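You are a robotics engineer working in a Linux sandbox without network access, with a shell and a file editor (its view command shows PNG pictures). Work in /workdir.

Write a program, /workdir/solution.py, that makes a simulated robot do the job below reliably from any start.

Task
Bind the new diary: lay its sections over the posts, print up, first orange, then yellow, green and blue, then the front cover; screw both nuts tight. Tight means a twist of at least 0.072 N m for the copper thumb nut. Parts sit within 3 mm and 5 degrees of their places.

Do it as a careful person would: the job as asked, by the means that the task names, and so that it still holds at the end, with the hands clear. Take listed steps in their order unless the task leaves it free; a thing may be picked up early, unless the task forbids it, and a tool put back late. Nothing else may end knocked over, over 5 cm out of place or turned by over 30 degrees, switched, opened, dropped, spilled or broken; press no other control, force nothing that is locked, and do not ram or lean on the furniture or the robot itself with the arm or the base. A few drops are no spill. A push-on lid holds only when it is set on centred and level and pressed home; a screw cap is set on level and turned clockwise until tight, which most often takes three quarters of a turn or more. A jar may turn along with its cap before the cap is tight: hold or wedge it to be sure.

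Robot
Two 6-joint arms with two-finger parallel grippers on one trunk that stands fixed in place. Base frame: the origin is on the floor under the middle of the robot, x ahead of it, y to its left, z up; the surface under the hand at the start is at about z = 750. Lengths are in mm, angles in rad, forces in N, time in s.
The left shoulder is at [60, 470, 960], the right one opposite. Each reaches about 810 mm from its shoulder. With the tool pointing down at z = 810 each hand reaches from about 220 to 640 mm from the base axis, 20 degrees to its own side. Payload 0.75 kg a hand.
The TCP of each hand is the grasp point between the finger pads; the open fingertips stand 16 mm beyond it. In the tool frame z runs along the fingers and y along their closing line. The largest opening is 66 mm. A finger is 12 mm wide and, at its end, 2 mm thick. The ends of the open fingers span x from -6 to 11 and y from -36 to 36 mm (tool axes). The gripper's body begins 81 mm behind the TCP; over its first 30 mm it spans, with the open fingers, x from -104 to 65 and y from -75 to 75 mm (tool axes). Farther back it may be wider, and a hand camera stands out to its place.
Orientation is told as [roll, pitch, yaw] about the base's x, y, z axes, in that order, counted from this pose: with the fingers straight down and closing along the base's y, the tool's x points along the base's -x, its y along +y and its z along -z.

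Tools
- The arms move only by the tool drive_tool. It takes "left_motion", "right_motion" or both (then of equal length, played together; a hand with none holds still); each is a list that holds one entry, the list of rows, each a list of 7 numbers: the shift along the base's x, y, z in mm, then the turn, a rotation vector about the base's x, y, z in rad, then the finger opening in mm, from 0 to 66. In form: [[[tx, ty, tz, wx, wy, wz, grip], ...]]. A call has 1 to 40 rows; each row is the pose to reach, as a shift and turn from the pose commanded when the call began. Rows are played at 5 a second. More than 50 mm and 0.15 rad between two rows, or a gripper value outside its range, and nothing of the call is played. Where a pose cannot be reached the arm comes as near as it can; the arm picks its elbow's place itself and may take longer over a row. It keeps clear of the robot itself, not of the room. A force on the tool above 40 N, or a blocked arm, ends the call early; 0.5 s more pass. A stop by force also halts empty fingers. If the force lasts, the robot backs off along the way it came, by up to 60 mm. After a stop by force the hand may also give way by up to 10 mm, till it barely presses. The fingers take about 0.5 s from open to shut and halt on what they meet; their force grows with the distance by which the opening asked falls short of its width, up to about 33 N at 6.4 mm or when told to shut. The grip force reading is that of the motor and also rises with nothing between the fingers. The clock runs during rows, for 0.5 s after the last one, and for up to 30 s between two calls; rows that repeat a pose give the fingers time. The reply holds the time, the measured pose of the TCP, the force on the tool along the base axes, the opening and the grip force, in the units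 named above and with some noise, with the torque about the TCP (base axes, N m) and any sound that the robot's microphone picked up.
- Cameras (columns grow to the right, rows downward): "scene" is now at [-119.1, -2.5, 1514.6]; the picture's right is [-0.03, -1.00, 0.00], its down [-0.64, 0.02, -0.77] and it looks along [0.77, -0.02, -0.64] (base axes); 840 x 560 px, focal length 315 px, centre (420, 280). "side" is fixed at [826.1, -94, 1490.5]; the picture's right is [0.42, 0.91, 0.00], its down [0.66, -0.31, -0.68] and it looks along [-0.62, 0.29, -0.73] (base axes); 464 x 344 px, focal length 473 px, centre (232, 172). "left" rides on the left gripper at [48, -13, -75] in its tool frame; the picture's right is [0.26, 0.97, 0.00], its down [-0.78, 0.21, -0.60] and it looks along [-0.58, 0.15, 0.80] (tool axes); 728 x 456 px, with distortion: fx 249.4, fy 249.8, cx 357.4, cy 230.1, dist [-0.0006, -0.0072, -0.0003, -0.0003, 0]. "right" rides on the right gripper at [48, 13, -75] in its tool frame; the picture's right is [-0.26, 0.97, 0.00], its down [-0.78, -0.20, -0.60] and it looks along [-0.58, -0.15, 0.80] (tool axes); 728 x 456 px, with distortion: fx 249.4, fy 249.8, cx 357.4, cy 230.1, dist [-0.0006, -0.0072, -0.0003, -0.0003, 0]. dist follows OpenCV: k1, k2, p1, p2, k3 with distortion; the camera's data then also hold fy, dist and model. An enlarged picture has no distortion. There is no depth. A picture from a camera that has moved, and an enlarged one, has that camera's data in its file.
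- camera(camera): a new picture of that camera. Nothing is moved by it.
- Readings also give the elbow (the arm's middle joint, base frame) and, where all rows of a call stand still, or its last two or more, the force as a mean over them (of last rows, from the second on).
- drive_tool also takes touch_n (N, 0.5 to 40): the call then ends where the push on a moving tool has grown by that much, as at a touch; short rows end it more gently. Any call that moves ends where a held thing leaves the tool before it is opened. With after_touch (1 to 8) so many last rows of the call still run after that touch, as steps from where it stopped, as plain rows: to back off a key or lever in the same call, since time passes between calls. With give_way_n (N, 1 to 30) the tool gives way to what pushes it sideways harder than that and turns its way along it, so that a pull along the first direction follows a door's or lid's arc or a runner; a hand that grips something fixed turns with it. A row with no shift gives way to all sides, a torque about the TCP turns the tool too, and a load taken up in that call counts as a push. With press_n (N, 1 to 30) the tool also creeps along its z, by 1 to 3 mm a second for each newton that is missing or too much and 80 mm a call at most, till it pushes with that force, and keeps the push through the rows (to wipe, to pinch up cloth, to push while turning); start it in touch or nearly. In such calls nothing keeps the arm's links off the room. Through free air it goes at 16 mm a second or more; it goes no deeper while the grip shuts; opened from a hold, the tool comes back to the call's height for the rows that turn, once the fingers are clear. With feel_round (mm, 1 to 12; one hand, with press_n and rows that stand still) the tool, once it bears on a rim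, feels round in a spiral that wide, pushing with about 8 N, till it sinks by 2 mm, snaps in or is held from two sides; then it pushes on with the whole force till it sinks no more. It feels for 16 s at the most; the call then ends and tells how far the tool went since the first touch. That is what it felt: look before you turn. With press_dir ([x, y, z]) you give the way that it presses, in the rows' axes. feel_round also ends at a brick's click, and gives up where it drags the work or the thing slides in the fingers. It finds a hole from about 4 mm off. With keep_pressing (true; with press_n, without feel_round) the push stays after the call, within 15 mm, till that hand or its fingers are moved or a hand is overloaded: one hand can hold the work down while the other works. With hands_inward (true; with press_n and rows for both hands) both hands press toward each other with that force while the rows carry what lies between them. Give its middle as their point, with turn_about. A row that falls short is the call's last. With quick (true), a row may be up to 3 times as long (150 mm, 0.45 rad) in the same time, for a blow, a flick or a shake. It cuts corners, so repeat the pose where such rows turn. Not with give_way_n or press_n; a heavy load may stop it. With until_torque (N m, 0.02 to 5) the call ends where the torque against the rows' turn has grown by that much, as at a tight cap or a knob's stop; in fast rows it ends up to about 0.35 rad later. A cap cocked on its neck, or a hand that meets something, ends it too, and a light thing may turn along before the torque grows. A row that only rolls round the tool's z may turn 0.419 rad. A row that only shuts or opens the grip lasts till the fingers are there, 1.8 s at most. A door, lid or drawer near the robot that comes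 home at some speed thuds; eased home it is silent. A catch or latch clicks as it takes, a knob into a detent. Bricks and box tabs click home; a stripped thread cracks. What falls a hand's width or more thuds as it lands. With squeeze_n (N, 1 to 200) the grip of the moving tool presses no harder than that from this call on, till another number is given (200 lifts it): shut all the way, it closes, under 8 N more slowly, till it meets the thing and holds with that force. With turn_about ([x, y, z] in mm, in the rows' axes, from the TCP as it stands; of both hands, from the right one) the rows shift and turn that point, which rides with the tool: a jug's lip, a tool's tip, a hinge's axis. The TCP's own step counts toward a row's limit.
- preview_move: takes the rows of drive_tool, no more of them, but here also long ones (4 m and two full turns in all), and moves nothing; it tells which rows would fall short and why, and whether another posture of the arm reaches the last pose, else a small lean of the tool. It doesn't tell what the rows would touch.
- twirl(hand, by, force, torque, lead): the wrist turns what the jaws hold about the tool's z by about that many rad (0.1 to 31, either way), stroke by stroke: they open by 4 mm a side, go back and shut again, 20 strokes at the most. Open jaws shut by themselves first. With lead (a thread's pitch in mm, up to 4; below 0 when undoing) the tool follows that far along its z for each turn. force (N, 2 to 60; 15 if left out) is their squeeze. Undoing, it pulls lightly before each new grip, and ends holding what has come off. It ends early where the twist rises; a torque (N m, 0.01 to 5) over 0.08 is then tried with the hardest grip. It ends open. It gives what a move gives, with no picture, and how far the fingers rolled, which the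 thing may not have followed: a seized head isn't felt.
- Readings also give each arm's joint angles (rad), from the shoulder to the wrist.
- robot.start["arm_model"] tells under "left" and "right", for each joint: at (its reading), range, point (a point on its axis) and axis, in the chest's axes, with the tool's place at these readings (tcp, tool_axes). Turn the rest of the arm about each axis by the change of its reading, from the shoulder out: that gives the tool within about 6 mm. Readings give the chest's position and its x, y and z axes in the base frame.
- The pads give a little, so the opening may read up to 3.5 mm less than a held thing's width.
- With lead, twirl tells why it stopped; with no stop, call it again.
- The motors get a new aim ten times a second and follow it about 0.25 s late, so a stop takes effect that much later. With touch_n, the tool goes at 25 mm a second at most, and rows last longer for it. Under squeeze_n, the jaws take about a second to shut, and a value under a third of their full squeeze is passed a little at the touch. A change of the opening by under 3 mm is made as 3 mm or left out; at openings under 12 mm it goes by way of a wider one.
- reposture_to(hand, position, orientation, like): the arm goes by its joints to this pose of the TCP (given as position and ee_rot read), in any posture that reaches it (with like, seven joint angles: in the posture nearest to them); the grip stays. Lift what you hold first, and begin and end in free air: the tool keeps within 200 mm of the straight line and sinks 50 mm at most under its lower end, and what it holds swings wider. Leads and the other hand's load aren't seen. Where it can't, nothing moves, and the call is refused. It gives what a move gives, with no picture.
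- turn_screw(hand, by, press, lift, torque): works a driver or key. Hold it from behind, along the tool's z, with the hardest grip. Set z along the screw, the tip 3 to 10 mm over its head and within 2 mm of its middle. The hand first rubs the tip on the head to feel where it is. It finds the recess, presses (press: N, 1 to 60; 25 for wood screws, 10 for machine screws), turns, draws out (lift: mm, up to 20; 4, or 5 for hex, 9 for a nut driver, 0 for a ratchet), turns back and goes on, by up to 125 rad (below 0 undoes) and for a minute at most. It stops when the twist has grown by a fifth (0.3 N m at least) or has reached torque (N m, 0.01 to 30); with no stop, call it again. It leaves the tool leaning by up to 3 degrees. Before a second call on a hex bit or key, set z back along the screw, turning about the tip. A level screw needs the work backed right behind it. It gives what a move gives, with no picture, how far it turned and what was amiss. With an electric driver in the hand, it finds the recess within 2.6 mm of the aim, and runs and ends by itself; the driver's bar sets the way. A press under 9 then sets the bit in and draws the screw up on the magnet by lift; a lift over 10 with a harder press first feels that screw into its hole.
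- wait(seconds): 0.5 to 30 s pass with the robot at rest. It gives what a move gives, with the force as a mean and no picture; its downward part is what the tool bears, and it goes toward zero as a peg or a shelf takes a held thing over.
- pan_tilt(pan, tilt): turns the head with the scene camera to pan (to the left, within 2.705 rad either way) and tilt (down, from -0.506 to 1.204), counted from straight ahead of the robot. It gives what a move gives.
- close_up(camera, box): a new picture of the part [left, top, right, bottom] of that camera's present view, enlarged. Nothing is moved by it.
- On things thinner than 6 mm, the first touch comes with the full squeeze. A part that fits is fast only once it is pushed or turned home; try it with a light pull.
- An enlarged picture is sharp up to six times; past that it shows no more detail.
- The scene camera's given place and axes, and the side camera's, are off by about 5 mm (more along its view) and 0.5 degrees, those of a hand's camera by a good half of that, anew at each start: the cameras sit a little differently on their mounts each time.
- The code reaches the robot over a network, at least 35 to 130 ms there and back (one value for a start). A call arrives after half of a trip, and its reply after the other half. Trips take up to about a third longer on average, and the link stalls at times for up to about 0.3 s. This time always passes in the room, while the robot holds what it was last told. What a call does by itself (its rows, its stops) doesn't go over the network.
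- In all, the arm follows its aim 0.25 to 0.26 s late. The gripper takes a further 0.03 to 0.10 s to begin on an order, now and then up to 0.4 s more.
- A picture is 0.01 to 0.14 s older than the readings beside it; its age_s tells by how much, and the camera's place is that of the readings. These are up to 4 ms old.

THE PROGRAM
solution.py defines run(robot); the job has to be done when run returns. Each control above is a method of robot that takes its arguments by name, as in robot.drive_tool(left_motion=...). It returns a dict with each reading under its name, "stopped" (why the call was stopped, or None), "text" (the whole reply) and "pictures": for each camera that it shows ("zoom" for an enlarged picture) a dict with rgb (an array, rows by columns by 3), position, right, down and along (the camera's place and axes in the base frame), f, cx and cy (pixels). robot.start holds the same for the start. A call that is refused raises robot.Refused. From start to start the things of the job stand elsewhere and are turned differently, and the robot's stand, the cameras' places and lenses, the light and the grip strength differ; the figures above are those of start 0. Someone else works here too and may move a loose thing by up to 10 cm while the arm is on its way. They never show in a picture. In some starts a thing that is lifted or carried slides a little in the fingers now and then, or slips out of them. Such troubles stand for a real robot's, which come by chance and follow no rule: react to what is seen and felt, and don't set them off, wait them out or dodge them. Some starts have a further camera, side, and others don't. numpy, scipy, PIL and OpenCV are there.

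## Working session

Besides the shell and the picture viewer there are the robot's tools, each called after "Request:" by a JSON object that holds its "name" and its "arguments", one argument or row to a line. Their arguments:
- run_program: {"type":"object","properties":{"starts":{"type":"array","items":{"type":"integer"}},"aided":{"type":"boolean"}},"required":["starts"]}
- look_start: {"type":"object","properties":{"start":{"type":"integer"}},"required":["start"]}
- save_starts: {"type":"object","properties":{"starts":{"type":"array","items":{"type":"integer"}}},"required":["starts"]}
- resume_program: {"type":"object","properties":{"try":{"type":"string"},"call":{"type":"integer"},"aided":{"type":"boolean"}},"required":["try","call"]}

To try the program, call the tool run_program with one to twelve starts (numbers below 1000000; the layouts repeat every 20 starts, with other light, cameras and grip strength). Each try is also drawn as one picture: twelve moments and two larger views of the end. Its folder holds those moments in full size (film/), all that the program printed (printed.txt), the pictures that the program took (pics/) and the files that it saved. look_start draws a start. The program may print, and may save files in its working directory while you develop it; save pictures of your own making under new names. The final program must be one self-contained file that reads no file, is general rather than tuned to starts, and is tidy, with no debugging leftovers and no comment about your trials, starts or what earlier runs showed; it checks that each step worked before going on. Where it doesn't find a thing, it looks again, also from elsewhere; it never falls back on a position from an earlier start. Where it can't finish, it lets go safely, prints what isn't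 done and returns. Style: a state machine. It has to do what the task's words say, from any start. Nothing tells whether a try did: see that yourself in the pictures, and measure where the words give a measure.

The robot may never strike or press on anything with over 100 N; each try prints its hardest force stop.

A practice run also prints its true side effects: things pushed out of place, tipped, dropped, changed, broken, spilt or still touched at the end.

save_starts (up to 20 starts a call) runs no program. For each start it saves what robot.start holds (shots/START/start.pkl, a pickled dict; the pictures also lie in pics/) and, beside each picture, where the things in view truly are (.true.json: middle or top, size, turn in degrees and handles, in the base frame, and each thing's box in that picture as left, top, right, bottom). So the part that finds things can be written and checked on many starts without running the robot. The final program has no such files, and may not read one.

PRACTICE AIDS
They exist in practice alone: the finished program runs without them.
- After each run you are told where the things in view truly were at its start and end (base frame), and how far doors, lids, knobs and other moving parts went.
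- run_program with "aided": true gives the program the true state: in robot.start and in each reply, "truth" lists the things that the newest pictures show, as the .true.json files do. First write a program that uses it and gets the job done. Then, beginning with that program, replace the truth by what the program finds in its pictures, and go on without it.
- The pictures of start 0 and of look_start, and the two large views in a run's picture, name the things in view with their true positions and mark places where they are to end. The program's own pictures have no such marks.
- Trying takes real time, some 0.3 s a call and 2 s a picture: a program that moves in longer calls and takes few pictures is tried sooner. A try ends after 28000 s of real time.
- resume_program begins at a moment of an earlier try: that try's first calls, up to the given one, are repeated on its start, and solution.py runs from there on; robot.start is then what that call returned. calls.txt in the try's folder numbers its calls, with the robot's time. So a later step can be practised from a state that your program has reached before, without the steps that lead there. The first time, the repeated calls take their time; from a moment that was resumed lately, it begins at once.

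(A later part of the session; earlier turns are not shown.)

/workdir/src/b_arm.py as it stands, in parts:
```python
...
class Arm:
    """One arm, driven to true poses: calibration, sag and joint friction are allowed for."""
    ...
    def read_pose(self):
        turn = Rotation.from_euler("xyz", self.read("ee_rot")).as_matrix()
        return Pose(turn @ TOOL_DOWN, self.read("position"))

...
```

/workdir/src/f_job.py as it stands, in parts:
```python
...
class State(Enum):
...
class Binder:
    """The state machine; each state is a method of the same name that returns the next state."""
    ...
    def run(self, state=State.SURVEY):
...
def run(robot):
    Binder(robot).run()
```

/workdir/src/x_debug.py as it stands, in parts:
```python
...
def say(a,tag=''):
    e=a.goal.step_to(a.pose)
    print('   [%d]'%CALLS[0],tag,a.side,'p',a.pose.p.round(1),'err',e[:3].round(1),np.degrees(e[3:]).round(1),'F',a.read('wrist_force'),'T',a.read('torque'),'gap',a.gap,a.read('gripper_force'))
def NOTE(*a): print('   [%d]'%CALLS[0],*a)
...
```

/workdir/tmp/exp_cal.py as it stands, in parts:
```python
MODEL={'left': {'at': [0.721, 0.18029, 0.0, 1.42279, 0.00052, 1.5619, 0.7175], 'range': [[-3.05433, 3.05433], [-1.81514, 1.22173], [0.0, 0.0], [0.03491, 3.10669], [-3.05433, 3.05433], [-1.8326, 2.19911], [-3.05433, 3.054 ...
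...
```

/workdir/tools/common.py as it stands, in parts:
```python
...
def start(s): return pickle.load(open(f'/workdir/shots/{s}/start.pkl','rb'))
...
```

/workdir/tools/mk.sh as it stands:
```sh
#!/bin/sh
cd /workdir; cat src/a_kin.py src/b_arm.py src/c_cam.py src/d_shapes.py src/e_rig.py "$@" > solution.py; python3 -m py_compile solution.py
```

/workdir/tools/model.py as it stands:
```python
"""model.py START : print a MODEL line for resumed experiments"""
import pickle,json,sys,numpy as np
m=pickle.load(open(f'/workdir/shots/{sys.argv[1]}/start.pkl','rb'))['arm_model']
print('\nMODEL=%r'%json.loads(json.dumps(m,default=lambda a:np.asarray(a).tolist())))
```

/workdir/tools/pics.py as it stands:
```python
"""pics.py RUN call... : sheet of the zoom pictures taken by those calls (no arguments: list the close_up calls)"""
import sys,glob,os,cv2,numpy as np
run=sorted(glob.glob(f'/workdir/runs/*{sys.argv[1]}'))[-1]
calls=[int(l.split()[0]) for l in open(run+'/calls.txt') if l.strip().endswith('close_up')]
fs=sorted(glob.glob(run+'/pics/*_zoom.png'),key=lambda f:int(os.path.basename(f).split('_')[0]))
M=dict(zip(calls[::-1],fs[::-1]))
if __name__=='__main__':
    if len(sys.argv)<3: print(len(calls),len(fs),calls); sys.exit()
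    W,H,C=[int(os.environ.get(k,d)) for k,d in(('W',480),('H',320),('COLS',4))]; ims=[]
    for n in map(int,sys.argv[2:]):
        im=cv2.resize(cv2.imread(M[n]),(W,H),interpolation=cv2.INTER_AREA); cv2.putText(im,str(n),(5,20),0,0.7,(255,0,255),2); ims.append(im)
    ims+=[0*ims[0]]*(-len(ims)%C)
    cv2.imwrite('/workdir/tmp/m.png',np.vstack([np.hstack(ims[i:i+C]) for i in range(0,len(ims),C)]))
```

Request:
{"name": "run_program", "arguments": {
  "starts": [1020,1022,1023,1024,1025,1026,1027,1028,1029,1031,1039,1041]
}}

```text
start 1020: the program ran to its end; ended at 1721 s after 880 calls; force stops 0; side effects: none; picture: runs/069_start1020/film.png
truly, at the start (base frame, mm): orange diary section middle [389.0, 193.0, 810.0], turned -93.0 degrees; yellow diary section middle [394.0, 307.0, 810.0], turned -93.0 degrees; green diary section middle [387.0, 155.0, 810.0], turned -93.0 degrees; blue diary section middle [392.0, 269.0, 810.0], turned -93.0 degrees; front cover middle [390.0, 231.0, 812.0], turned 87.0 degrees; copper thumb nut middle [494.0, 171.0, 755.0], turned -21.0 degrees; copper thumb nut middle [372.0, 65.0, 755.0], turned -143.0 degrees; back cover middle [405.0, -47.0, 816.0], turned -90.0 degrees; binding cradle middle [405.0, -46.0, 776.0], turned -90.0 degrees; red travel brush middle [377.0, 498.0, 811.0], turned -90.0 degrees; blue travel brush middle [433.0, 498.0, 811.0], turned -90.0 degrees; letter sorter middle [390.0, 231.0, 770.0], turned -93.0 degrees; brush holder middle [405.0, 498.0, 753.0], turned -90.0 degrees; water pot lid middle [520.0, 488.0, 745.0], turned -90.0 degrees; january card middle [574.0, -105.0, 750.0], turned -98.0 degrees; ink pad lid middle [584.0, 250.0, 765.0], turned to -0.0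 degrees (shut 0.0, open 175.0)
truly, at the end (base frame, mm): orange diary section middle [401.0, -54.0, 805.0], turned -91.0 degrees; yellow diary section middle [401.0, -55.0, 810.0], turned -90.0 degrees; green diary section middle [400.0, -54.0, 815.0], turned -91.0 degrees; blue diary section middle [401.0, -55.0, 820.0], turned -91.0 degrees; front cover middle [401.0, -57.0, 824.0], turned -90.0 degrees; copper thumb nut middle [361.0, -14.0, 831.0], turned -20.0 degrees; copper thumb nut middle [441.0, -15.0, 831.0], turned -86.0 degrees; red travel brush middle [377.0, 498.0, 811.0], turned -90.0 degrees; blue travel brush middle [433.0, 498.0, 811.0], turned -90.0 degrees; brush holder middle [405.0, 498.0, 753.0], turned -90.0 degrees; mixing dish middle [385.0, 603.0, 748.0], turned -90.0 degrees; letter sorter middle [390.0, 232.0, 770.0], turned -93.0 degrees; water pot lid middle [520.0, 488.0, 745.0], turned -90.0 degrees; steel water pot middle [520.0, 563.0, 757.0], turned -90.0 degrees; pencil middle [555.0, -320.0, 754.0], turned -87.0 degrees; water pot lid middle [595.0, 488.0, 745.0], turned -90.0 degrees
truly, parts that move: ink pad lid turns from 0 (shut) to 175 (open) degrees: -0 at the start, -0 to -0 on the way, -0 at the end; paint tin lid turns from 0 (shut) to 115 (open) degrees: -0 at the start, -0 to -0 on the way, -0 at the end
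The diary is bound; the nuts bear 0.15 and 0.11 N m.

start 1022: the program ran to its end; ended at 748 s after 399 calls; force stops 0; side effects: none; picture: runs/069_start1022/film.png
truly, at the start (base frame, mm): orange diary section middle [391.0, 43.0, 810.0], turned -88.0 degrees; yellow diary section middle [388.0, 157.0, 810.0], turned -88.0 degrees; green diary section middle [392.0, 5.0, 810.0], turned -88.0 degrees; blue diary section middle [389.0, 119.0, 810.0], turned -88.0 degrees; front cover middle [390.0, 81.0, 812.0], turned 92.0 degrees; copper thumb nut middle [371.0, -92.0, 755.0], turned 29.0 degrees; copper thumb nut middle [328.0, -67.0, 755.0], turned -160.0 degrees; back cover middle [405.0, -197.0, 816.0], turned -90.0 degrees; binding cradle middle [405.0, -196.0, 776.0], turned -90.0 degrees; january card middle [574.0, -255.0, 750.0], turned -98.0 degrees; swatch card middle [582.0, -125.0, 750.0], turned -79.0 degrees; letter sorter middle [390.0, 81.0, 770.0], turned -88.0 degrees; red travel brush middle [377.0, 348.0, 811.0], turned -90.0 degrees; rubber stamp middle [610.0, -10.0, 781.0], turned -59.0 degrees; blue travel brush middle [433.0, 348.0, 811.0], turned -90.0 degrees; pencil middle [555.0, -470.0, 754.0], turned -87.0 degrees
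truly, at the end (base frame, mm): orange diary section middle [385.0, 43.0, 810.0], turned 179.0 degrees; yellow diary section middle [388.0, 157.0, 810.0], turned -179.0 degrees; green diary section middle [392.0, 5.0, 810.0], turned -179.0 degrees; blue diary section middle [389.0, 119.0, 810.0], turned -179.0 degrees; front cover middle [390.0, 81.0, 812.0], turned -179.0 degrees; copper thumb nut middle [371.0, -92.0, 755.0], turned 29.0 degrees; copper thumb nut middle [328.0, -67.0, 755.0], turned -160.0 degrees; red travel brush middle [377.0, 348.0, 811.0], turned -90.0 degrees; blue travel brush middle [433.0, 348.0, 811.0], turned -90.0 degrees; mixing dish middle [385.0, 453.0, 748.0], turned -90.0 degrees; brush holder middle [405.0, 348.0, 753.0], turned -90.0 degrees; back cover middle [405.0, -197.0, 816.0], turned -90.0 degrees; steel water pot middle [520.0, 413.0, 757.0], turned -90.0 degrees; pencil middle [555.0, -470.0, 754.0], turned -87.0 degrees; water pot lid middle [520.0, 338.0, 745.0], turned -90.0 degrees; binding cradle middle [405.0, -196.0, 776.0], turned -90.0 degrees
truly, parts that move: ink pad lid turns from 0 (shut) to 175 (open) degrees: -0 at the start, -0 to -0 on the way, -0 at the end; paint tin lid turns from 0 (shut) to 115 (open) degrees: -0 at the start, -0 to -0 on the way, -0 at the end
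CALIBRATE: the left arm was stopped: stopped in row 10 (left hand): the arm was blocked (hand on the other arm); the commanded pose is now the measured one
HAND_OVER: the right hand is held back
HAND_OVER: the right hand is held back
HAND_OVER: the right hand is held back
HAND_OVER: the right hand is held back
HAND_OVER: the right hand is held back
HAND_OVER: the right hand is held back
HAND_OVER: the right hand is held back
HAND_OVER: the right hand is held back
HAND_OVER: the right hand is held back
HAND_OVER: the right hand is held back
HAND_OVER: the right hand is held back
HAND_OVER: the right hand is held back
Not done: the orange section is not on the posts; the yellow section is not on the posts; the green section is not on the posts; the blue section is not on the posts; the front cover is not on the posts; the near nut is not on its post; the far nut is not on its post.

start 1023: the program ran to its end; ended at 1761 s after 925 calls; force stops 0; side effects: none; picture: runs/069_start1023/film.png
truly, at the start (base frame, mm): orange diary section middle [376.0, 189.0, 810.0], turned -85.0 degrees; yellow diary section middle [366.0, 303.0, 810.0], turned -85.0 degrees; green diary section middle [380.0, 151.0, 810.0], turned -85.0 degrees; blue diary section middle [369.0, 265.0, 810.0], turned -85.0 degrees; front cover middle [373.0, 227.0, 812.0], turned 95.0 degrees; copper thumb nut middle [549.0, 117.0, 755.0], turned -122.0 degrees; copper thumb nut middle [491.0, 55.0, 755.0], turned 142.0 degrees; back cover middle [405.0, -47.0, 816.0], turned -90.0 degrees; binding cradle middle [405.0, -46.0, 776.0], turned -90.0 degrees; letter sorter middle [373.0, 227.0, 770.0], turned -85.0 degrees; january card middle [574.0, -105.0, 750.0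], turned -98.0 degrees; red travel brush middle [377.0, 498.0, 811.0], turned -90.0 degrees; swatch card middle [582.0, 25.0, 750.0], turned -79.0 degrees; blue travel brush middle [433.0, 498.0, 811.0], turned -90.0 degrees; ink pad lid middle [584.0, 250.0, 765.0], turned to -0.0 degrees (shut 0.0, open 175.0)
truly, at the end (base frame, mm): orange diary section middle [398.0, -60.0, 805.0], turned -89.0 degrees; yellow diary section middle [398.0, -60.0, 810.0], turned -89.0 degrees; green diary section middle [398.0, -60.0, 815.0], turned -89.0 degrees; blue diary section middle [398.0, -60.0, 820.0], turned -89.0 degrees; front cover middle [397.0, -62.0, 824.0], turned -89.0 degrees; copper thumb nut middle [356.0, -21.0, 831.0], turned -3.0 degrees; copper thumb nut middle [436.0, -19.0, 831.0], turned -42.0 degrees; red travel brush middle [377.0, 498.0, 811.0], turned -90.0 degrees; blue travel brush middle [433.0, 498.0, 811.0], turned -90.0 degrees; brush holder middle [405.0, 498.0, 753.0], turned -90.0 degrees; mixing dish middle [385.0, 603.0, 748.0], turned -90.0 degrees; letter sorter middle [372.0, 227.0, 770.0], turned -85.0 degrees; water pot lid middle [520.0, 488.0, 745.0], turned -90.0 degrees; steel water pot middle [520.0, 563.0, 757.0], turned -90.0 degrees; pencil middle [555.0, -320.0, 754.0], turned -87.0 degrees; water pot lid middle [595.0, 488.0, 745.0], turned -90.0 degrees
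truly, parts that move: ink pad lid turns from 0 (shut) to 175 (open) degrees: -0 at the start, -0 to -0 on the way, -0 at the end; paint tin lid turns from 0 (shut) to 115 (open) degrees: -0 at the start, -0 to -0 on the way, -0 at the end
The diary is bound; the nuts bear 0.14 and 0.12 N m.

start 1024: the program ran to its end; ended at 1883 s after 959 calls; force stops 0; side effects: none; picture: runs/069_start1024/film.png
truly, at the start (base frame, mm): orange diary section middle [386.0, 109.0, 810.0], turned -87.0 degrees; yellow diary section middle [379.0, 223.0, 810.0], turned -87.0 degrees; green diary section middle [388.0, 71.0, 810.0], turned -87.0 degrees; blue diary section middle [381.0, 185.0, 810.0], turned -87.0 degrees; front cover middle [383.0, 147.0, 812.0], turned 93.0 degrees; copper thumb nut middle [423.0, 17.0, 755.0], turned 22.0 degrees; copper thumb nut middle [474.0, 22.0, 755.0], turned -98.0 degrees; back cover middle [405.0, -97.0, 816.0], turned -90.0 degrees; binding cradle middle [405.0, -96.0, 776.0], turned -90.0 degrees; letter sorter middle [383.0, 147.0, 770.0], turned -87.0 degrees; swatch card middle [582.0, -25.0, 750.0], turned -79.0 degrees; january card middle [574.0, -155.0, 750.0], turned -98.0 degrees; red travel brush middle [377.0, 448.0, 811.0], turned -90.0 degrees
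truly, at the end (base frame, mm): orange diary section middle [402.0, -99.0, 805.0], turned -89.0 degrees; yellow diary section middle [402.0, -98.0, 810.0], turned -89.0 degrees; green diary section middle [402.0, -98.0, 815.0], turned -89.0 degrees; blue diary section middle [402.0, -98.0, 820.0], turned -89.0 degrees; front cover middle [402.0, -100.0, 824.0], turned -89.0 degrees; copper thumb nut middle [442.0, -57.0, 831.0], turned -103.0 degrees; copper thumb nut middle [362.0, -58.0, 831.0], turned -50.0 degrees; red travel brush middle [377.0, 448.0, 811.0], turned -90.0 degrees; blue travel brush middle [433.0, 448.0, 811.0], turned -90.0 degrees; brush holder middle [405.0, 448.0, 753.0], turned -90.0 degrees; mixing dish middle [385.0, 553.0, 748.0], turned -90.0 degrees; water pot lid middle [520.0, 438.0, 745.0], turned -90.0 degrees; steel water pot middle [520.0, 513.0, 757.0], turned -90.0 degrees; pencil middle [555.0, -370.0, 754.0], turned -87.0 degrees; letter sorter middle [383.0, 148.0, 770.0], turned -87.0 degrees; back cover middle [403.0, -100.0, 816.0], turned -89.0 degrees
truly, parts that move: ink pad lid turns from 0 (shut) to 175 (open) degrees: -0 at the start, -0 to -0 on the way, -0 at the end; paint tin lid turns from 0 (shut) to 115 (open) degrees: -0 at the start, -0 to -0 on the way, -0 at the end
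SET_NUT: the right arm was stopped: stopped in row 5 (right hand): the held thing left the tool; the commanded pose is now the measured one
The diary is bound; the nuts bear 0.16 and 0.14 N m.

start 1025: the program ran to its end; ended at 2227 s after 1126 calls; force stops 0; side effects: none; picture: runs/069_start1025/film.png
truly, at the start (base frame, mm): orange diary section middle [455.0, 172.0, 810.0], turned -90.0 degrees; yellow diary section middle [455.0, 286.0, 810.0], turned -90.0 degrees; green diary section middle [455.0, 134.0, 810.0], turned -90.0 degrees; blue diary section middle [455.0, 248.0, 810.0], turned -90.0 degrees; front cover middle [455.0, 210.0, 812.0], turned 90.0 degrees; copper thumb nut middle [348.0, 286.0, 755.0], turned 15.0 degrees; copper thumb nut middle [570.0, 218.0, 755.0], turned 26.0 degrees; back cover middle [455.0, -47.0, 816.0], turned -90.0 degrees; binding cradle middle [455.0, -46.0, 776.0], turned -90.0 degrees; letter sorter middle [455.0, 210.0, 770.0], turned -90.0 degrees; red travel brush middle [427.0, 498.0, 811.0], turned -90.0 degrees
truly, at the end (base frame, mm): orange diary section middle [449.0, -59.0, 805.0], turned -89.0 degrees; yellow diary section middle [448.0, -59.0, 810.0], turned -89.0 degrees; green diary section middle [449.0, -59.0, 815.0], turned -89.0 degrees; blue diary section middle [448.0, -59.0, 820.0], turned -89.0 degrees; front cover middle [448.0, -60.0, 824.0], turned -89.0 degrees; copper thumb nut middle [488.0, -17.0, 831.0], turned 10.0 degrees; copper thumb nut middle [408.0, -19.0, 831.0], turned -178.0 degrees; red travel brush middle [427.0, 498.0, 811.0], turned -90.0 degrees; blue travel brush middle [483.0, 498.0, 811.0], turned -90.0 degrees; brush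 holder middle [455.0, 498.0, 753.0], turned -90.0 degrees; mixing dish middle [435.0, 603.0, 748.0], turned -90.0 degrees; letter sorter middle [455.0, 210.0, 770.0], turned -90.0 degrees; water pot lid middle [570.0, 488.0, 745.0], turned -90.0 degrees; steel water pot middle [570.0, 563.0, 757.0], turned -90.0 degrees
truly, parts that move: ink pad lid turns from 0 (shut) to 175 (open) degrees: -0 at the start, -0 to -0 on the way, -0 at the end; paint tin lid turns from 0 (shut) to 115 (open) degrees: -0 at the start, -0 to -0 on the way, -0 at the end
PICK_NUT: the right arm was stopped: stopped in row 9 (right hand): the held thing left the tool; the commanded pose is now the measured one
PICK_NUT: the left arm was stopped: stopped in row 6 (left hand): the held thing left the tool; the commanded pose is now the measured one
PICK_NUT: the right arm was stopped: stopped in row 8 (right hand): the held thing left the tool; the commanded pose is now the measured one
The diary is bound; the nuts bear 0.22 and 0.15 N m.

start 1026: the program ran to its end; ended at 438 s after 150 calls; force stops 0; side effects: none; picture: runs/069_start1026/film.png
truly, at the start (base frame, mm): orange diary section middle [420.0, 137.0, 810.0], turned -97.0 degrees; yellow diary section middle [434.0, 250.0, 810.0], turned -97.0 degrees; green diary section middle [416.0, 99.0, 810.0], turned -97.0 degrees; blue diary section middle [429.0, 212.0, 810.0], turned -97.0 degrees; front cover middle [425.0, 175.0, 812.0], turned 83.0 degrees; copper thumb nut middle [429.0, 3.0, 755.0], turned -152.0 degrees; copper thumb nut middle [382.0, 34.0, 755.0], turned 89.0 degrees; letter sorter middle [425.0, 175.0, 770.0], turned -97.0 degrees; back cover middle [455.0, -97.0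, 816.0], turned -90.0 degrees; binding cradle middle [455.0, -96.0, 776.0], turned -90.0 degrees; red travel brush middle [427.0, 448.0, 811.0], turned -90.0 degrees; blue travel brush middle [483.0, 448.0, 811.0], turned -90.0 degrees; brush holder middle [455.0, 448.0, 753.0], turned -90.0 degrees; ink pad lid middle [634.0, 200.0, 765.0], turned to -0.0 degrees (shut 0.0, open 175.0); ink pad middle [635.0, 200.0, 756.0], turned -90.0 degrees; rubber stamp middle [660.0, 90.0, 781.0], turned -59.0 degrees
truly, at the end (base frame, mm): orange diary section middle [344.0, 143.0, 808.0], turned 179.0 degrees; yellow diary section middle [432.0, 249.0, 810.0], turned 163.0 degrees; green diary section middle [416.0, 98.0, 810.0], turned 164.0 degrees; blue diary section middle [428.0, 211.0, 810.0], turned 163.0 degrees; front cover middle [424.0, 173.0, 812.0], turned 169.0 degrees; copper thumb nut middle [429.0, 3.0, 755.0], turned -152.0 degrees; copper thumb nut middle [382.0, 34.0, 755.0], turned 89.0 degrees; red travel brush middle [427.0, 448.0, 811.0], turned -90.0 degrees; blue travel brush middle [483.0, 448.0, 811.0], turned -90.0 degrees; brush holder middle [455.0, 448.0, 753.0], turned -90.0 degrees; mixing dish middle [435.0, 553.0, 748.0], turned -90.0 degrees; letter sorter middle [424.0, 174.0, 770.0], turned -96.0 degrees; water pot lid middle [570.0, 438.0, 745.0], turned -90.0 degrees; steel water pot middle [570.0, 513.0, 757.0], turned -90.0 degrees; pencil middle [605.0, -370.0, 754.0], turned -87.0 degrees; back cover middle [455.0, -97.0, 816.0], turned -90.0 degrees
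truly, parts that move: ink pad lid turns from 0 (shut) to 175 (open) degrees: -0 at the start, -0 to -0 on the way, -0 at the end; paint tin lid turns from 0 (shut) to 115 (open) degrees: -0 at the start, -0 to -0 on the way, -0 at the end
FETCH: the left arm was stopped: stopped in row 5 (left hand): the held thing left the tool; the commanded pose is now the measured one
FETCH: the orange section is not where it was expected
RETRIEVE: no hand can get at the orange section
FETCH: the orange section is not where it was expected
RETRIEVE: no hand can get at the orange section
FETCH: the orange section is not where it was expected
RETRIEVE: no hand can get at the orange section
FETCH: the orange section is not where it was expected
RETRIEVE: no hand can get at the orange section
FETCH: the orange section is not where it was expected
RETRIEVE: no hand can get at the orange section
HAND_OVER: the orange section is not where it was expected
HAND_OVER: the orange section is not where it was expected
Not done: the orange section is not on the posts; the yellow section is not on the posts; the green section is not on the posts; the blue section is not on the posts; the front cover is not on the posts; the near nut is not on its post; the far nut is not on its post.

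start 1027: the program ran to its end; ended at 1525 s after 763 calls; force stops 0; side effects: none; picture: runs/069_start1027/film.png
truly, at the start (base frame, mm): orange diary section middle [347.0, 78.0, 810.0], turned -96.0 degrees; yellow diary section middle [360.0, 191.0, 810.0], turned -96.0 degrees; green diary section middle [343.0, 40.0, 810.0], turned -96.0 degrees; blue diary section middle [356.0, 154.0, 810.0], turned -96.0 degrees; front cover middle [351.0, 116.0, 812.0], turned 84.0 degrees; copper thumb nut middle [339.0, -22.0, 755.0], turned -77.0 degrees; copper thumb nut middle [271.0, -9.0, 755.0], turned -98.0 degrees; back cover middle [355.0, -147.0, 816.0], turned -90.0 degrees; binding cradle middle [355.0, -146.0, 776.0], turned -90.0 degrees; letter sorter middle [351.0, 116.0, 770.0], turned -96.0 degrees; swatch card middle [532.0, -75.0, 750.0], turned -79.0 degrees; january card middle [524.0, -205.0, 750.0], turned -98.0 degrees; red travel brush middle [327.0, 398.0, 811.0], turned -90.0 degrees; blue travel brush middle [383.0, 398.0, 811.0], turned -90.0 degrees; ink pad lid middle [534.0, 150.0, 765.0], turned to -0.0 degrees (shut 0.0, open 175.0); rubber stamp middle [560.0, 40.0, 781.0], turned -59.0 degrees
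truly, at the end (base frame, mm): orange diary section middle [350.0, -159.0, 805.0], turned -92.0 degrees; yellow diary section middle [350.0, -159.0, 810.0], turned -92.0 degrees; green diary section middle [350.0, -159.0, 815.0], turned -92.0 degrees; blue diary section middle [350.0, -159.0, 820.0], turned -91.0 degrees; front cover middle [351.0, -161.0, 824.0], turned -91.0 degrees; copper thumb nut middle [311.0, -118.0, 831.0], turned -99.0 degrees; copper thumb nut middle [391.0, -120.0, 831.0], turned 54.0 degrees; red travel brush middle [327.0, 398.0, 811.0], turned -90.0 degrees; blue travel brush middle [383.0, 398.0, 811.0], turned -90.0 degrees; brush holder middle [355.0, 398.0, 753.0], turned -90.0 degrees; mixing dish middle [335.0, 503.0, 748.0], turned -90.0 degrees; steel water pot middle [470.0, 463.0, 757.0], turned -90.0 degrees; water pot lid middle [470.0, 388.0, 745.0], turned -90.0 degrees; pencil middle [505.0, -420.0, 754.0], turned -87.0 degrees; back cover middle [350.0, -161.0, 816.0], turned -92.0 degrees; steel water pot middle [545.0, 463.0, 757.0], turned -90.0 degrees
truly, parts that move: ink pad lid turns from 0 (shut) to 175 (open) degrees: -0 at the start, -0 to -0 on the way, -0 at the end; paint tin lid turns from 0 (shut) to 115 (open) degrees: -0 at the start, -0 to -0 on the way, -0 at the end
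The diary is bound; the nuts bear 0.12 and 0.12 N m.

start 1028: the program ran to its end; ended at 1867 s after 975 calls; force stops 0; side effects: none; picture: runs/069_start1028/film.png
truly, at the start (base frame, mm): orange diary section middle [378.0, 185.0, 810.0], turned -96.0 degrees; yellow diary section middle [389.0, 298.0, 810.0], turned -96.0 degrees; green diary section middle [374.0, 147.0, 810.0], turned -96.0 degrees; blue diary section middle [385.0, 261.0, 810.0], turned -96.0 degrees; front cover middle [382.0, 223.0, 812.0], turned 84.0 degrees; copper thumb nut middle [408.0, 93.0, 755.0], turned -39.0 degrees; copper thumb nut middle [468.0, 67.0, 755.0], turned 26.0 degrees; back cover middle [355.0, -47.0, 816.0], turned -90.0 degrees; binding cradle middle [355.0, -46.0, 776.0], turned -90.0 degrees; letter sorter middle [382.0, 223.0, 770.0], turned -96.0 degrees; january card middle [524.0, -105.0, 750.0], turned -98.0 degrees; swatch card middle [532.0, 25.0, 750.0], turned -79.0 degrees; ink pad lid middle [534.0, 250.0, 765.0], turned to -0.0 degrees (shut 0.0, open 175.0); ink pad middle [535.0, 250.0, 756.0], turned -90.0 degrees; red travel brush middle [327.0, 498.0, 811.0], turned -90.0 degrees; blue travel brush middle [383.0, 498.0, 811.0], turned -90.0 degrees
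truly, at the end (base frame, mm): orange diary section middle [355.0, -52.0, 805.0], turned -89.0 degrees; yellow diary section middle [354.0, -53.0, 810.0], turned -88.0 degrees; green diary section middle [355.0, -53.0, 815.0], turned -88.0 degrees; blue diary section middle [355.0, -53.0, 820.0], turned -88.0 degrees; front cover middle [354.0, -55.0, 824.0], turned -88.0 degrees; copper thumb nut middle [393.0, -11.0, 831.0], turned 58.0 degrees; copper thumb nut middle [313.0, -13.0, 831.0], turned -61.0 degrees; red travel brush middle [327.0, 498.0, 811.0], turned -90.0 degrees; blue travel brush middle [383.0, 498.0, 811.0], turned -90.0 degrees; brush holder middle [355.0, 498.0, 753.0], turned -90.0 degrees; mixing dish middle [335.0, 603.0, 748.0], turned -90.0 degrees; water pot lid middle [470.0, 488.0, 745.0], turned -90.0 degrees; letter sorter middle [381.0, 223.0, 770.0], turned -96.0 degrees; steel water pot middle [470.0, 563.0, 757.0], turned -90.0 degrees; pencil middle [505.0, -320.0, 754.0], turned -87.0 degrees; water pot lid middle [545.0, 488.0, 745.0], turned -90.0 degrees
truly, parts that move: ink pad lid turns from 0 (shut) to 175 (open) degrees: -0 at the start, -0 to -0 on the way, -0 at the end; paint tin lid turns from 0 (shut) to 115 (open) degrees: -0 at the start, -0 to -0 on the way, -0 at the end
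The diary is bound; the nuts bear 0.13 and 0.13 N m.

start 1029: the program ran to its end; ended at 1577 s after 782 calls; force stops 0; side effects: none; picture: runs/069_start1029/film.png
truly, at the start (base frame, mm): orange diary section middle [406.0, 71.0, 810.0], turned -93.0 degrees; yellow diary section middle [411.0, 185.0, 810.0], turned -93.0 degrees; green diary section middle [404.0, 33.0, 810.0], turned -93.0 degrees; blue diary section middle [409.0, 147.0, 810.0], turned -93.0 degrees; front cover middle [407.0, 109.0, 812.0], turned 87.0 degrees; copper thumb nut middle [287.0, -124.0, 755.0], turned -159.0 degrees; copper thumb nut middle [538.0, 35.0, 755.0], turned 110.0 degrees; letter sorter middle [407.0, 109.0, 770.0], turned -93.0 degrees; back cover middle [405.0, -147.0, 816.0], turned -90.0 degrees; binding cradle middle [405.0, -146.0, 776.0], turned -90.0 degrees; red travel brush middle [377.0, 398.0, 811.0], turned -90.0 degrees; ink pad lid middle [584.0, 150.0, 765.0], turned to -0.0 degrees (shut 0.0, open 175.0); blue travel brush middle [433.0, 398.0, 811.0], turned -90.0 degrees; ink pad middle [585.0, 150.0, 756.0], turned -90.0 degrees; brush holder middle [405.0, 398.0, 753.0], turned -90.0 degrees; rubber stamp middle [610.0, 40.0, 781.0], turned -59.0 degrees
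truly, at the end (base frame, mm): orange diary section middle [404.0, -154.0, 805.0], turned -89.0 degrees; yellow diary section middle [404.0, -154.0, 810.0], turned -89.0 degrees; green diary section middle [404.0, -154.0, 815.0], turned -89.0 degrees; blue diary section middle [404.0, -154.0, 820.0], turned -89.0 degrees; front cover middle [403.0, -156.0, 824.0], turned -89.0 degrees; copper thumb nut middle [442.0, -113.0, 831.0], turned -7.0 degrees; copper thumb nut middle [362.0, -115.0, 831.0], turned -58.0 degrees; red travel brush middle [377.0, 398.0, 811.0], turned -90.0 degrees; blue travel brush middle [433.0, 398.0, 811.0], turned -90.0 degrees; brush holder middle [405.0, 398.0, 753.0], turned -90.0 degrees; mixing dish middle [385.0, 503.0, 748.0], turned -90.0 degrees; steel water pot middle [520.0, 463.0, 757.0], turned -90.0 degrees; water pot lid middle [520.0, 388.0, 745.0], turned -90.0 degrees; back cover middle [403.0, -157.0, 816.0], turned -89.0 degrees; pencil middle [555.0, -420.0, 754.0], turned -87.0 degrees; binding cradle middle [404.0, -155.0, 776.0], turned -89.0 degrees
truly, parts that move: ink pad lid turns from 0 (shut) to 175 (open) degrees: -0 at the start, -0 to -0 on the way, -0 at the end; paint tin lid turns from 0 (shut) to 115 (open) degrees: -0 at the start, -0 to -0 on the way, -0 at the end
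The diary is bound; the nuts bear 0.22 and 0.14 N m.

start 1031: the program ran to its end; ended at 1532 s after 758 calls; force stops 0; side effects: none; picture: runs/069_start1031/film.png
truly, at the start (base frame, mm): orange diary section middle [312.0, 67.0, 810.0], turned -92.0 degrees; yellow diary section middle [316.0, 181.0, 810.0], turned -92.0 degrees; green diary section middle [311.0, 29.0, 810.0], turned -92.0 degrees; blue diary section middle [315.0, 143.0, 810.0], turned -92.0 degrees; front cover middle [314.0, 105.0, 812.0], turned 88.0 degrees; copper thumb nut middle [321.0, -34.0, 755.0], turned -41.0 degrees; copper thumb nut middle [250.0, -42.0, 755.0], turned 155.0 degrees; letter sorter middle [314.0, 105.0, 770.0], turned -92.0 degrees; back cover middle [305.0, -147.0, 816.0], turned -90.0 degrees; ink pad lid middle [484.0, 150.0, 765.0], turned to -0.0 degrees (shut 0.0, open 175.0); ink pad middle [485.0, 150.0, 756.0], turned -90.0 degrees; rubber stamp middle [510.0, 40.0, 781.0], turned -59.0 degrees; binding cradle middle [305.0, -146.0, 776.0], turned -90.0 degrees; swatch card middle [482.0, -75.0, 750.0], turned -79.0 degrees; blue travel brush middle [333.0, 398.0, 811.0], turned -90.0 degrees; red travel brush middle [277.0, 398.0, 811.0], turned -90.0 degrees
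truly, at the end (base frame, mm): orange diary section middle [301.0, -154.0, 805.0], turned -90.0 degrees; yellow diary section middle [301.0, -154.0, 810.0], turned -90.0 degrees; green diary section middle [301.0, -154.0, 815.0], turned -89.0 degrees; blue diary section middle [301.0, -154.0, 820.0], turned -89.0 degrees; front cover middle [300.0, -156.0, 824.0], turned -89.0 degrees; copper thumb nut middle [260.0, -114.0, 831.0], turned -128.0 degrees; copper thumb nut middle [340.0, -114.0, 831.0], turned 63.0 degrees; red travel brush middle [277.0, 398.0, 811.0], turned -90.0 degrees; blue travel brush middle [333.0, 398.0, 811.0], turned -90.0 degrees; brush holder middle [305.0, 398.0, 753.0], turned -90.0 degrees; mixing dish middle [285.0, 503.0, 748.0], turned -90.0 degrees; steel water pot middle [420.0, 463.0, 757.0], turned -90.0 degrees; water pot lid middle [420.0, 388.0, 745.0], turned -90.0 degrees; pencil middle [455.0, -420.0, 754.0], turned -87.0 degrees; steel water pot middle [495.0, 463.0, 757.0], turned -90.0 degrees; water pot lid middle [495.0, 388.0, 745.0], turned -90.0 degrees
truly, parts that move: ink pad lid turns from 0 (shut) to 175 (open) degrees: -0 at the start, -0 to -0 on the way, -0 at the end
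The diary is bound; the nuts bear 0.20 and 0.13 N m.

start 1039: the program ran to its end; ended at 1669 s after 857 calls; force stops 0; side effects: none; picture: runs/069_start1039/film.png
truly, at the start (base frame, mm): orange diary section middle [346.0, 17.0, 810.0], turned -85.0 degrees; yellow diary section middle [337.0, 130.0, 810.0], turned -85.0 degrees; green diary section middle [349.0, -21.0, 810.0], turned -85.0 degrees; blue diary section middle [340.0, 92.0, 810.0], turned -85.0 degrees; front cover middle [343.0, 54.0, 812.0], turned 95.0 degrees; copper thumb nut middle [283.0, 183.0, 755.0], turned -25.0 degrees; copper thumb nut middle [396.0, 178.0, 755.0], turned -180.0 degrees; back cover middle [355.0, -147.0, 816.0], turned -90.0 degrees; binding cradle middle [355.0, -146.0, 776.0], turned -90.0 degrees; letter sorter middle [343.0, 54.0, 770.0], turned -85.0 degrees; swatch card middle [532.0, -75.0, 750.0], turned -79.0 degrees; january card middle [524.0, -205.0, 750.0], turned -98.0 degrees; rubber stamp middle [560.0, 40.0, 781.0], turned -59.0 degrees; red travel brush middle [327.0, 398.0, 811.0], turned -90.0 degrees; ink pad lid middle [534.0, 150.0, 765.0], turned to -0.0 degrees (shut 0.0, open 175.0); blue travel brush middle [383.0, 398.0, 811.0], turned -90.0 degrees
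truly, at the end (base frame, mm): orange diary section middle [353.0, -150.0, 805.0], turned -90.0 degrees; yellow diary section middle [353.0, -149.0, 810.0], turned -90.0 degrees; green diary section middle [353.0, -150.0, 815.0], turned -89.0 degrees; blue diary section middle [353.0, -150.0, 820.0], turned -89.0 degrees; front cover middle [353.0, -151.0, 824.0], turned -89.0 degrees; copper thumb nut middle [392.0, -108.0, 831.0], turned -52.0 degrees; copper thumb nut middle [312.0, -110.0, 831.0], turned -100.0 degrees; red travel brush middle [327.0, 398.0, 811.0], turned -90.0 degrees; blue travel brush middle [383.0, 398.0, 811.0], turned -90.0 degrees; brush holder middle [355.0, 398.0, 753.0], turned -90.0 degrees; mixing dish middle [335.0, 503.0, 748.0], turned -90.0 degrees; steel water pot middle [470.0, 463.0, 757.0], turned -90.0 degrees; water pot lid middle [470.0, 388.0, 745.0], turned -90.0 degrees; pencil middle [505.0, -420.0, 754.0], turned -87.0 degrees; back cover middle [353.0, -152.0, 816.0], turned -89.0 degrees; steel water pot middle [545.0, 463.0, 757.0], turned -90.0 degrees
truly, parts that move: ink pad lid turns from 0 (shut) to 175 (open) degrees: -0 at the start, -0 to -0 on the way, -0 at the end; paint tin lid turns from 0 (shut) to 115 (open) degrees: -0 at the start, -0 to -0 on the way, -0 at the end
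The diary is bound; the nuts bear 0.16 and 0.16 N m.

start 1041: the program ran to its end; ended at 1484 s after 741 calls; force stops 0; side effects: none; picture: runs/069_start1041/film.png
truly, at the start (base frame, mm): orange diary section middle [455.0, -28.0, 810.0], turned -90.0 degrees; yellow diary section middle [455.0, 86.0, 810.0], turned -90.0 degrees; green diary section middle [455.0, -66.0, 810.0], turned -90.0 degrees; blue diary section middle [455.0, 48.0, 810.0], turned -90.0 degrees; front cover middle [455.0, 10.0, 812.0], turned 90.0 degrees; copper thumb nut middle [524.0, -146.0, 755.0], turned -35.0 degrees; copper thumb nut middle [470.0, -110.0, 755.0], turned 60.0 degrees; back cover middle [455.0, -247.0, 816.0], turned -90.0 degrees; binding cradle middle [455.0, -246.0, 776.0], turned -90.0 degrees; letter sorter middle [455.0, 10.0, 770.0], turned -90.0 degrees; red travel brush middle [427.0, 298.0, 811.0], turned -90.0 degrees; swatch card middle [632.0, -175.0, 750.0], turned -79.0 degrees; january card middle [624.0, -305.0, 750.0], turned -98.0 degrees; blue travel brush middle [483.0, 298.0, 811.0], turned -90.0 degrees; brush holder middle [455.0, 298.0, 753.0], turned -90.0 degrees; rubber stamp middle [660.0, -60.0, 781.0], turned -59.0 degrees
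truly, at the end (base frame, mm): orange diary section middle [451.0, -251.0, 805.0], turned -89.0 degrees; yellow diary section middle [451.0, -251.0, 810.0], turned -89.0 degrees; green diary section middle [451.0, -251.0, 815.0], turned -89.0 degrees; blue diary section middle [451.0, -251.0, 820.0], turned -88.0 degrees; front cover middle [451.0, -253.0, 824.0], turned -88.0 degrees; copper thumb nut middle [410.0, -212.0, 831.0], turned -164.0 degrees; copper thumb nut middle [490.0, -210.0, 831.0], turned 156.0 degrees; red travel brush middle [427.0, 298.0, 811.0], turned -90.0 degrees; mixing dish middle [435.0, 403.0, 748.0], turned -90.0 degrees; blue travel brush middle [483.0, 298.0, 811.0], turned -90.0 degrees; back cover middle [451.0, -253.0, 816.0], turned -89.0 degrees; brush holder middle [455.0, 298.0, 753.0], turned -90.0 degrees; binding cradle middle [451.0, -252.0, 776.0], turned -89.0 degrees; steel water pot middle [570.0, 363.0, 757.0], turned -90.0 degrees; water pot lid middle [570.0, 288.0, 745.0], turned -90.0 degrees; pencil middle [605.0, -520.0, 754.0], turned -87.0 degrees
truly, parts that move: ink pad lid turns from 0 (shut) to 175 (open) degrees: -0 at the start, -0 to -0 on the way, -0 at the end; paint tin lid turns from 0 (shut) to 115 (open) degrees: -0 at the start, -0 to -0 on the way, -0 at the end
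The diary is bound; the nuts bear 0.12 and 0.14 N m.
```

View /workdir/runs/069_start1022/film.png

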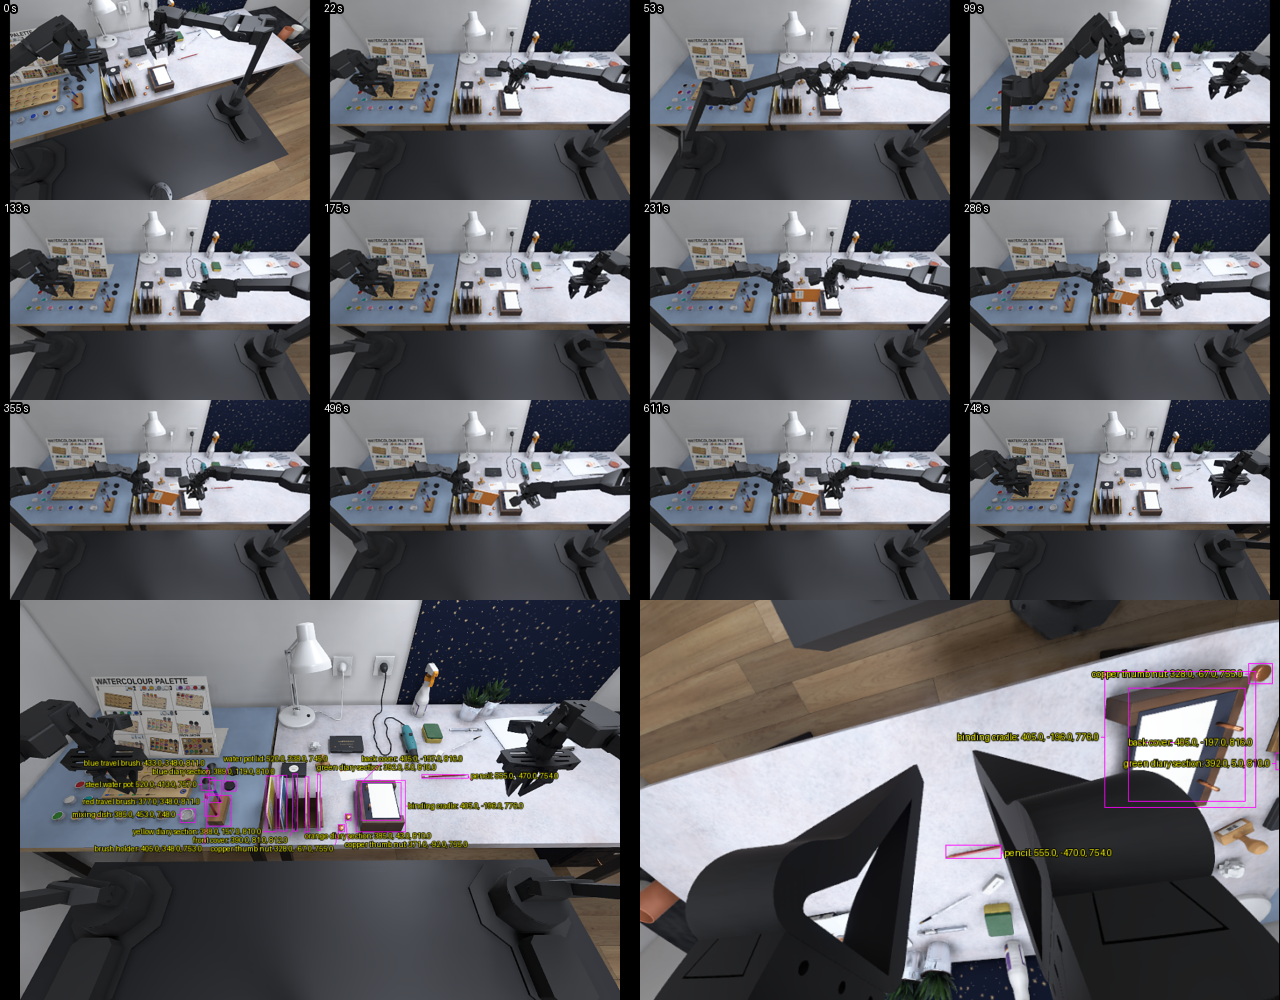

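View /workdir/runs/069_start1026/film.png

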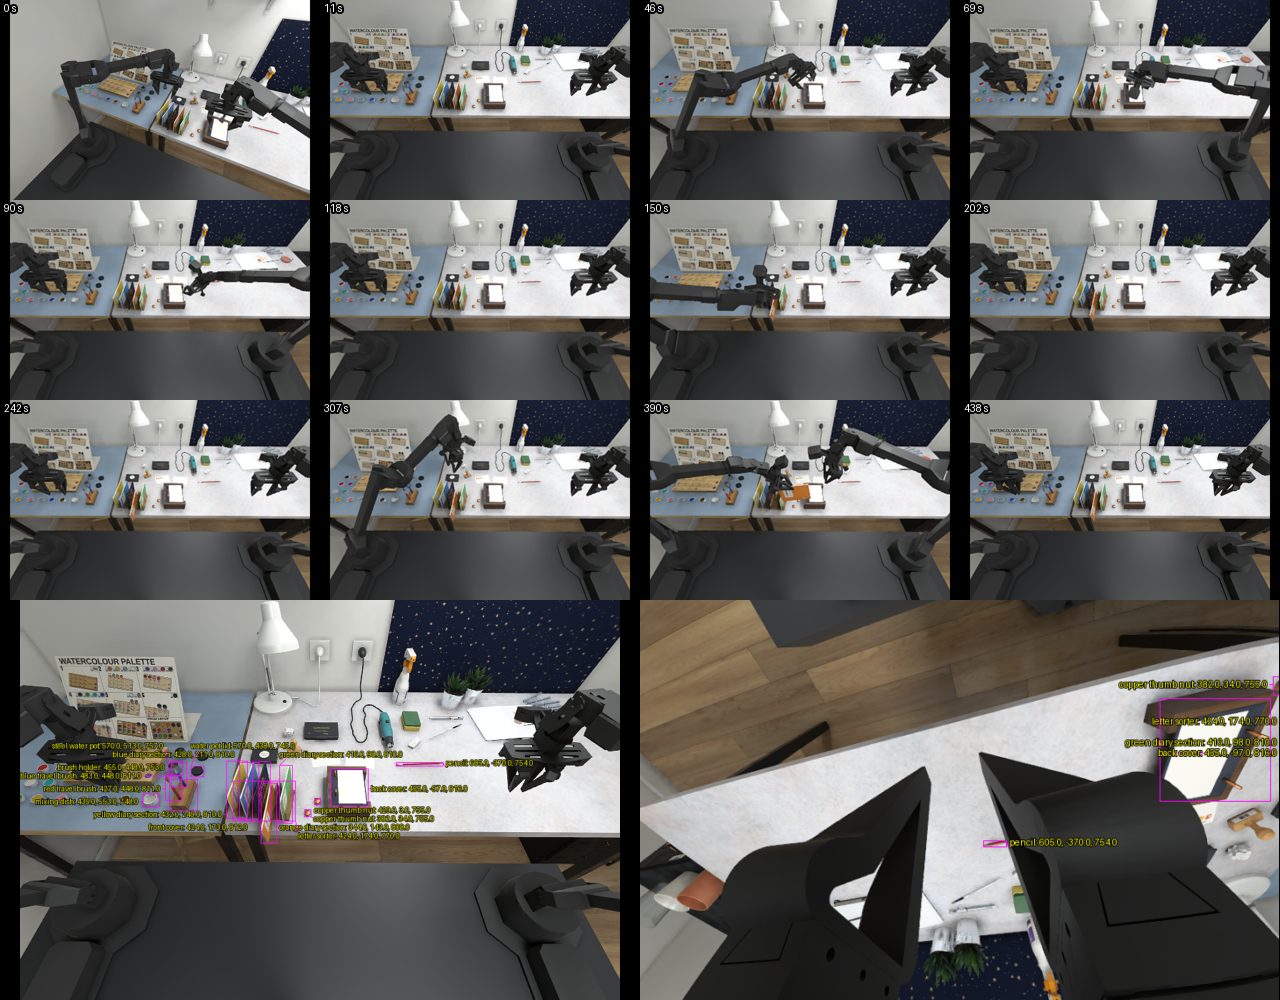

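```bash
cd /workdir; head -75 runs/069_start1022/calls.txt | awk '{printf "%s:%s:%s ",$1,$2,substr($4,1,4)}'; ls runs/069_start1022/film
```

```text
1:0.8:repo 2:4.2:driv 3:4.9:repo 4:8.9:driv 5:10.2:pan_ 6:10.2:came 7:10.4:came 8:10.4:came 9:10.5:clos 10:16.9:driv 11:17.0:clos 12:22.0:driv 13:22.1:clos 14:23.9:clos 15:33.1:driv 16:33.8:driv 17:33.9:clos 18:39.8:driv 19:39.9:clos 20:44.8:driv 21:44.8:clos 22:48.6:driv 23:48.6:clos 24:52.6:driv 25:52.6:clos 26:55.7:driv 27:56.9:driv 28:60.9:driv 29:62.0:driv 30:64.4:driv 31:65.2:repo 32:71.3:driv 33:72.4:pan_ 34:72.5:came 35:72.5:came 36:72.6:came 37:72.7:clos 38:74.4:clos 39:83.6:driv 40:84.4:driv 41:84.4:clos 42:90.4:driv 43:90.4:clos 44:95.2:driv 45:95.3:clos 46:99.1:driv 47:99.2:clos 48:103.1:driv 49:103.2:clos 50:108.5:driv 51:108.6:clos 52:112.2:driv 53:112.3:clos 54:117.4:driv 55:117.4:clos 56:124.9:driv 57:132.7:driv 58:132.7:clos 59:138.7:driv 60:138.8:clos 61:144.6:driv 62:144.6:clos 63:149.0:driv 64:149.1:clos 65:153.2:driv 66:153.2:clos 67:158.7:driv 68:158.8:clos 69:163.3:driv 70:163.4:clos 71:168.9:driv 72:168.9:clos 73:174.9:driv 74:177.0:clos 75:181.6:clos 00_0s.png
01_22s.png
02_53s.png
03_99s.png
04_133s.png
05_175s.png
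06_231s.png
07_286s.png
08_355s.png
09_496s.png
10_611s.png
11_748s.png
```

Request:
{"name": "save_starts", "arguments": {
  "starts": [1022,1026]
}}

```text
shots/1022: start.pkl, pics/000_scene.true.json, pics/000_right.true.json, pics/000_left.true.json, pics/000_side.true.json
shots/1026: start.pkl, pics/000_scene.true.json, pics/000_right.true.json, pics/000_left.true.json, pics/000_side.true.json
```

```bash
cd /workdir && sed -n '44,150p' runs/069_start1026/calls.txt | awk '{printf "%s:%d:%s ",$1,$2,substr($4,1,1)}'; sed -n '/^def fallen_part/,/^def [a-z]/p' src/e_rig.py; python3 tools/pics.py 069_start1026
```

```text
44:110:d 45:113:c 46:117:c 47:132:d 48:134:d 49:134:c 50:135:d 51:137:d 52:138:d 53:139:d 54:142:d 55:144:d 56:145:d 57:147:d 58:149:d 59:150:r 60:155:d 61:155:c 62:156:c 63:161:c 64:164:d 65:165:d 66:166:c 67:167:c 68:172:d 69:172:c 70:189:d 71:190:d 72:194:d 73:195:c 74:196:c 75:201:c 76:204:d 77:206:d 78:206:c 79:207:c 80:212:d 81:212:c 82:229:d 83:230:d 84:235:d 85:235:c 86:237:c 87:241:c 88:244:d 89:246:d 90:246:c 91:247:c 92:252:d 93:252:c 94:268:d 95:269:d 96:274:d 97:274:c 98:275:c 99:280:c 100:283:d 101:284:d 102:285:c 103:286:c 104:290:d 105:291:c 106:307:d 107:308:d 108:312:d 109:312:c 110:314:c 111:319:c 112:322:d 113:323:d 114:323:c 115:325:c 116:329:d 117:330:c 118:346:d 119:347:d 120:351:d 121:352:c 122:353:c 123:358:c 124:365:d 125:367:d 126:367:c 127:369:d 128:370:d 129:372:d 130:374:d 131:377:d 132:384:d 133:384:c 134:390:d 135:391:d 136:392:c 137:393:d 138:398:d 139:400:d 140:400:c 141:405:d 142:407:d 143:407:c 144:413:d 145:420:d 146:426:d 147:428:d 148:430:d 149:432:d 150:438:d def fallen_part(views, part, last, table, others):
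    """The pose of a part that has toppled near its last pose: a random search for where it covers its colour."""
    random = np.random.default_rng(0)
    grid = np.stack(np.meshgrid(*[np.linspace(-1.125, 1.125, 10)] * 2, [0.0]), -1).reshape(-1, 3)
    inside = np.abs(grid).max(1) < 1
    weights = inside / inside.sum() - ~inside / (~inside).sum()
    reach = np.array([130, 130, 60, 1.9, 0.3, 0.5])
    poses = np.r_[last.p[:2], table + 60, 0, 0, 0] + reach * random.uniform(-1, 1, (20000, 6))
    for share in 0.15 * 0.8 ** np.arange(12):
        turns = (Rotation.from_rotvec(poses[:, 5:] * Z) * Rotation.from_matrix(last.R)
                 * Rotation.from_euler("xz", poses[:, 3:5])).as_matrix()
        points = grid * part.half @ turns.transpose(0, 2, 1) + poses[:, None, :3]
        score = sum(sample(view.mask(part.colour, 4.0), view.project(points)) @ weights for view in views)
        guess, kept = Pose(turns[score.argmax()], poses[score.argmax(), :3]), poses[np.argsort(-score)[:60]]
        poses = np.vstack([kept, kept.repeat(50, axis=0) + share * reach * random.standard_normal((3000, 6))])
    pose = locate(part.name, views[-1:], part.solids, guess, spread(3, 3), others)
    other_way = pose @ Pose(rot(X * np.pi))
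    return other_way if hole_contrast(views[-1], part, other_way) > hole_contrast(views[-1], part, pose) + 0.3 else pose


def moved_solids(solids, pose):
59 59 [9, 10, 12, 14, 16, 18, 20, 22, 24, 26, 29, 31, 33, 35, 37, 39, 41, 43, 45, 46, 49, 61, 62, 63, 66, 67, 69, 73, 74, 75, 78, 79, 81, 85, 86, 87, 90, 91, 93, 97, 98, 99, 102, 103, 105, 109, 110, 111, 114, 115, 117, 121, 122, 123, 126, 133, 136, 140, 143]
```

```bash
cd /workdir && python3 tools/model.py 1022 > tmp/exp_cal.py; cat >> tmp/exp_cal.py <<'E'
MOST_SETBACKS=1
_settle0=Arm.settle
def _settle1(self,*a,**k):
    try: return _settle0(self,*a,**k)
    finally: say(self,'settled'); NOTE('aim-read',(self.aim.p-self.read_pose.p).round(1),'extra',self.extra*1000,'q',self.joints)
Arm.settle=_settle1
def _run(robot):
    robot.start['arm_model']=MODEL; job=Binder(robot)
    Binder.thread=lambda self: State.FINISH
    job.run()
E
tools/mk.sh src/f_job.py src/x_debug.py tmp/exp_cal.py
```

```text
(no output)
```

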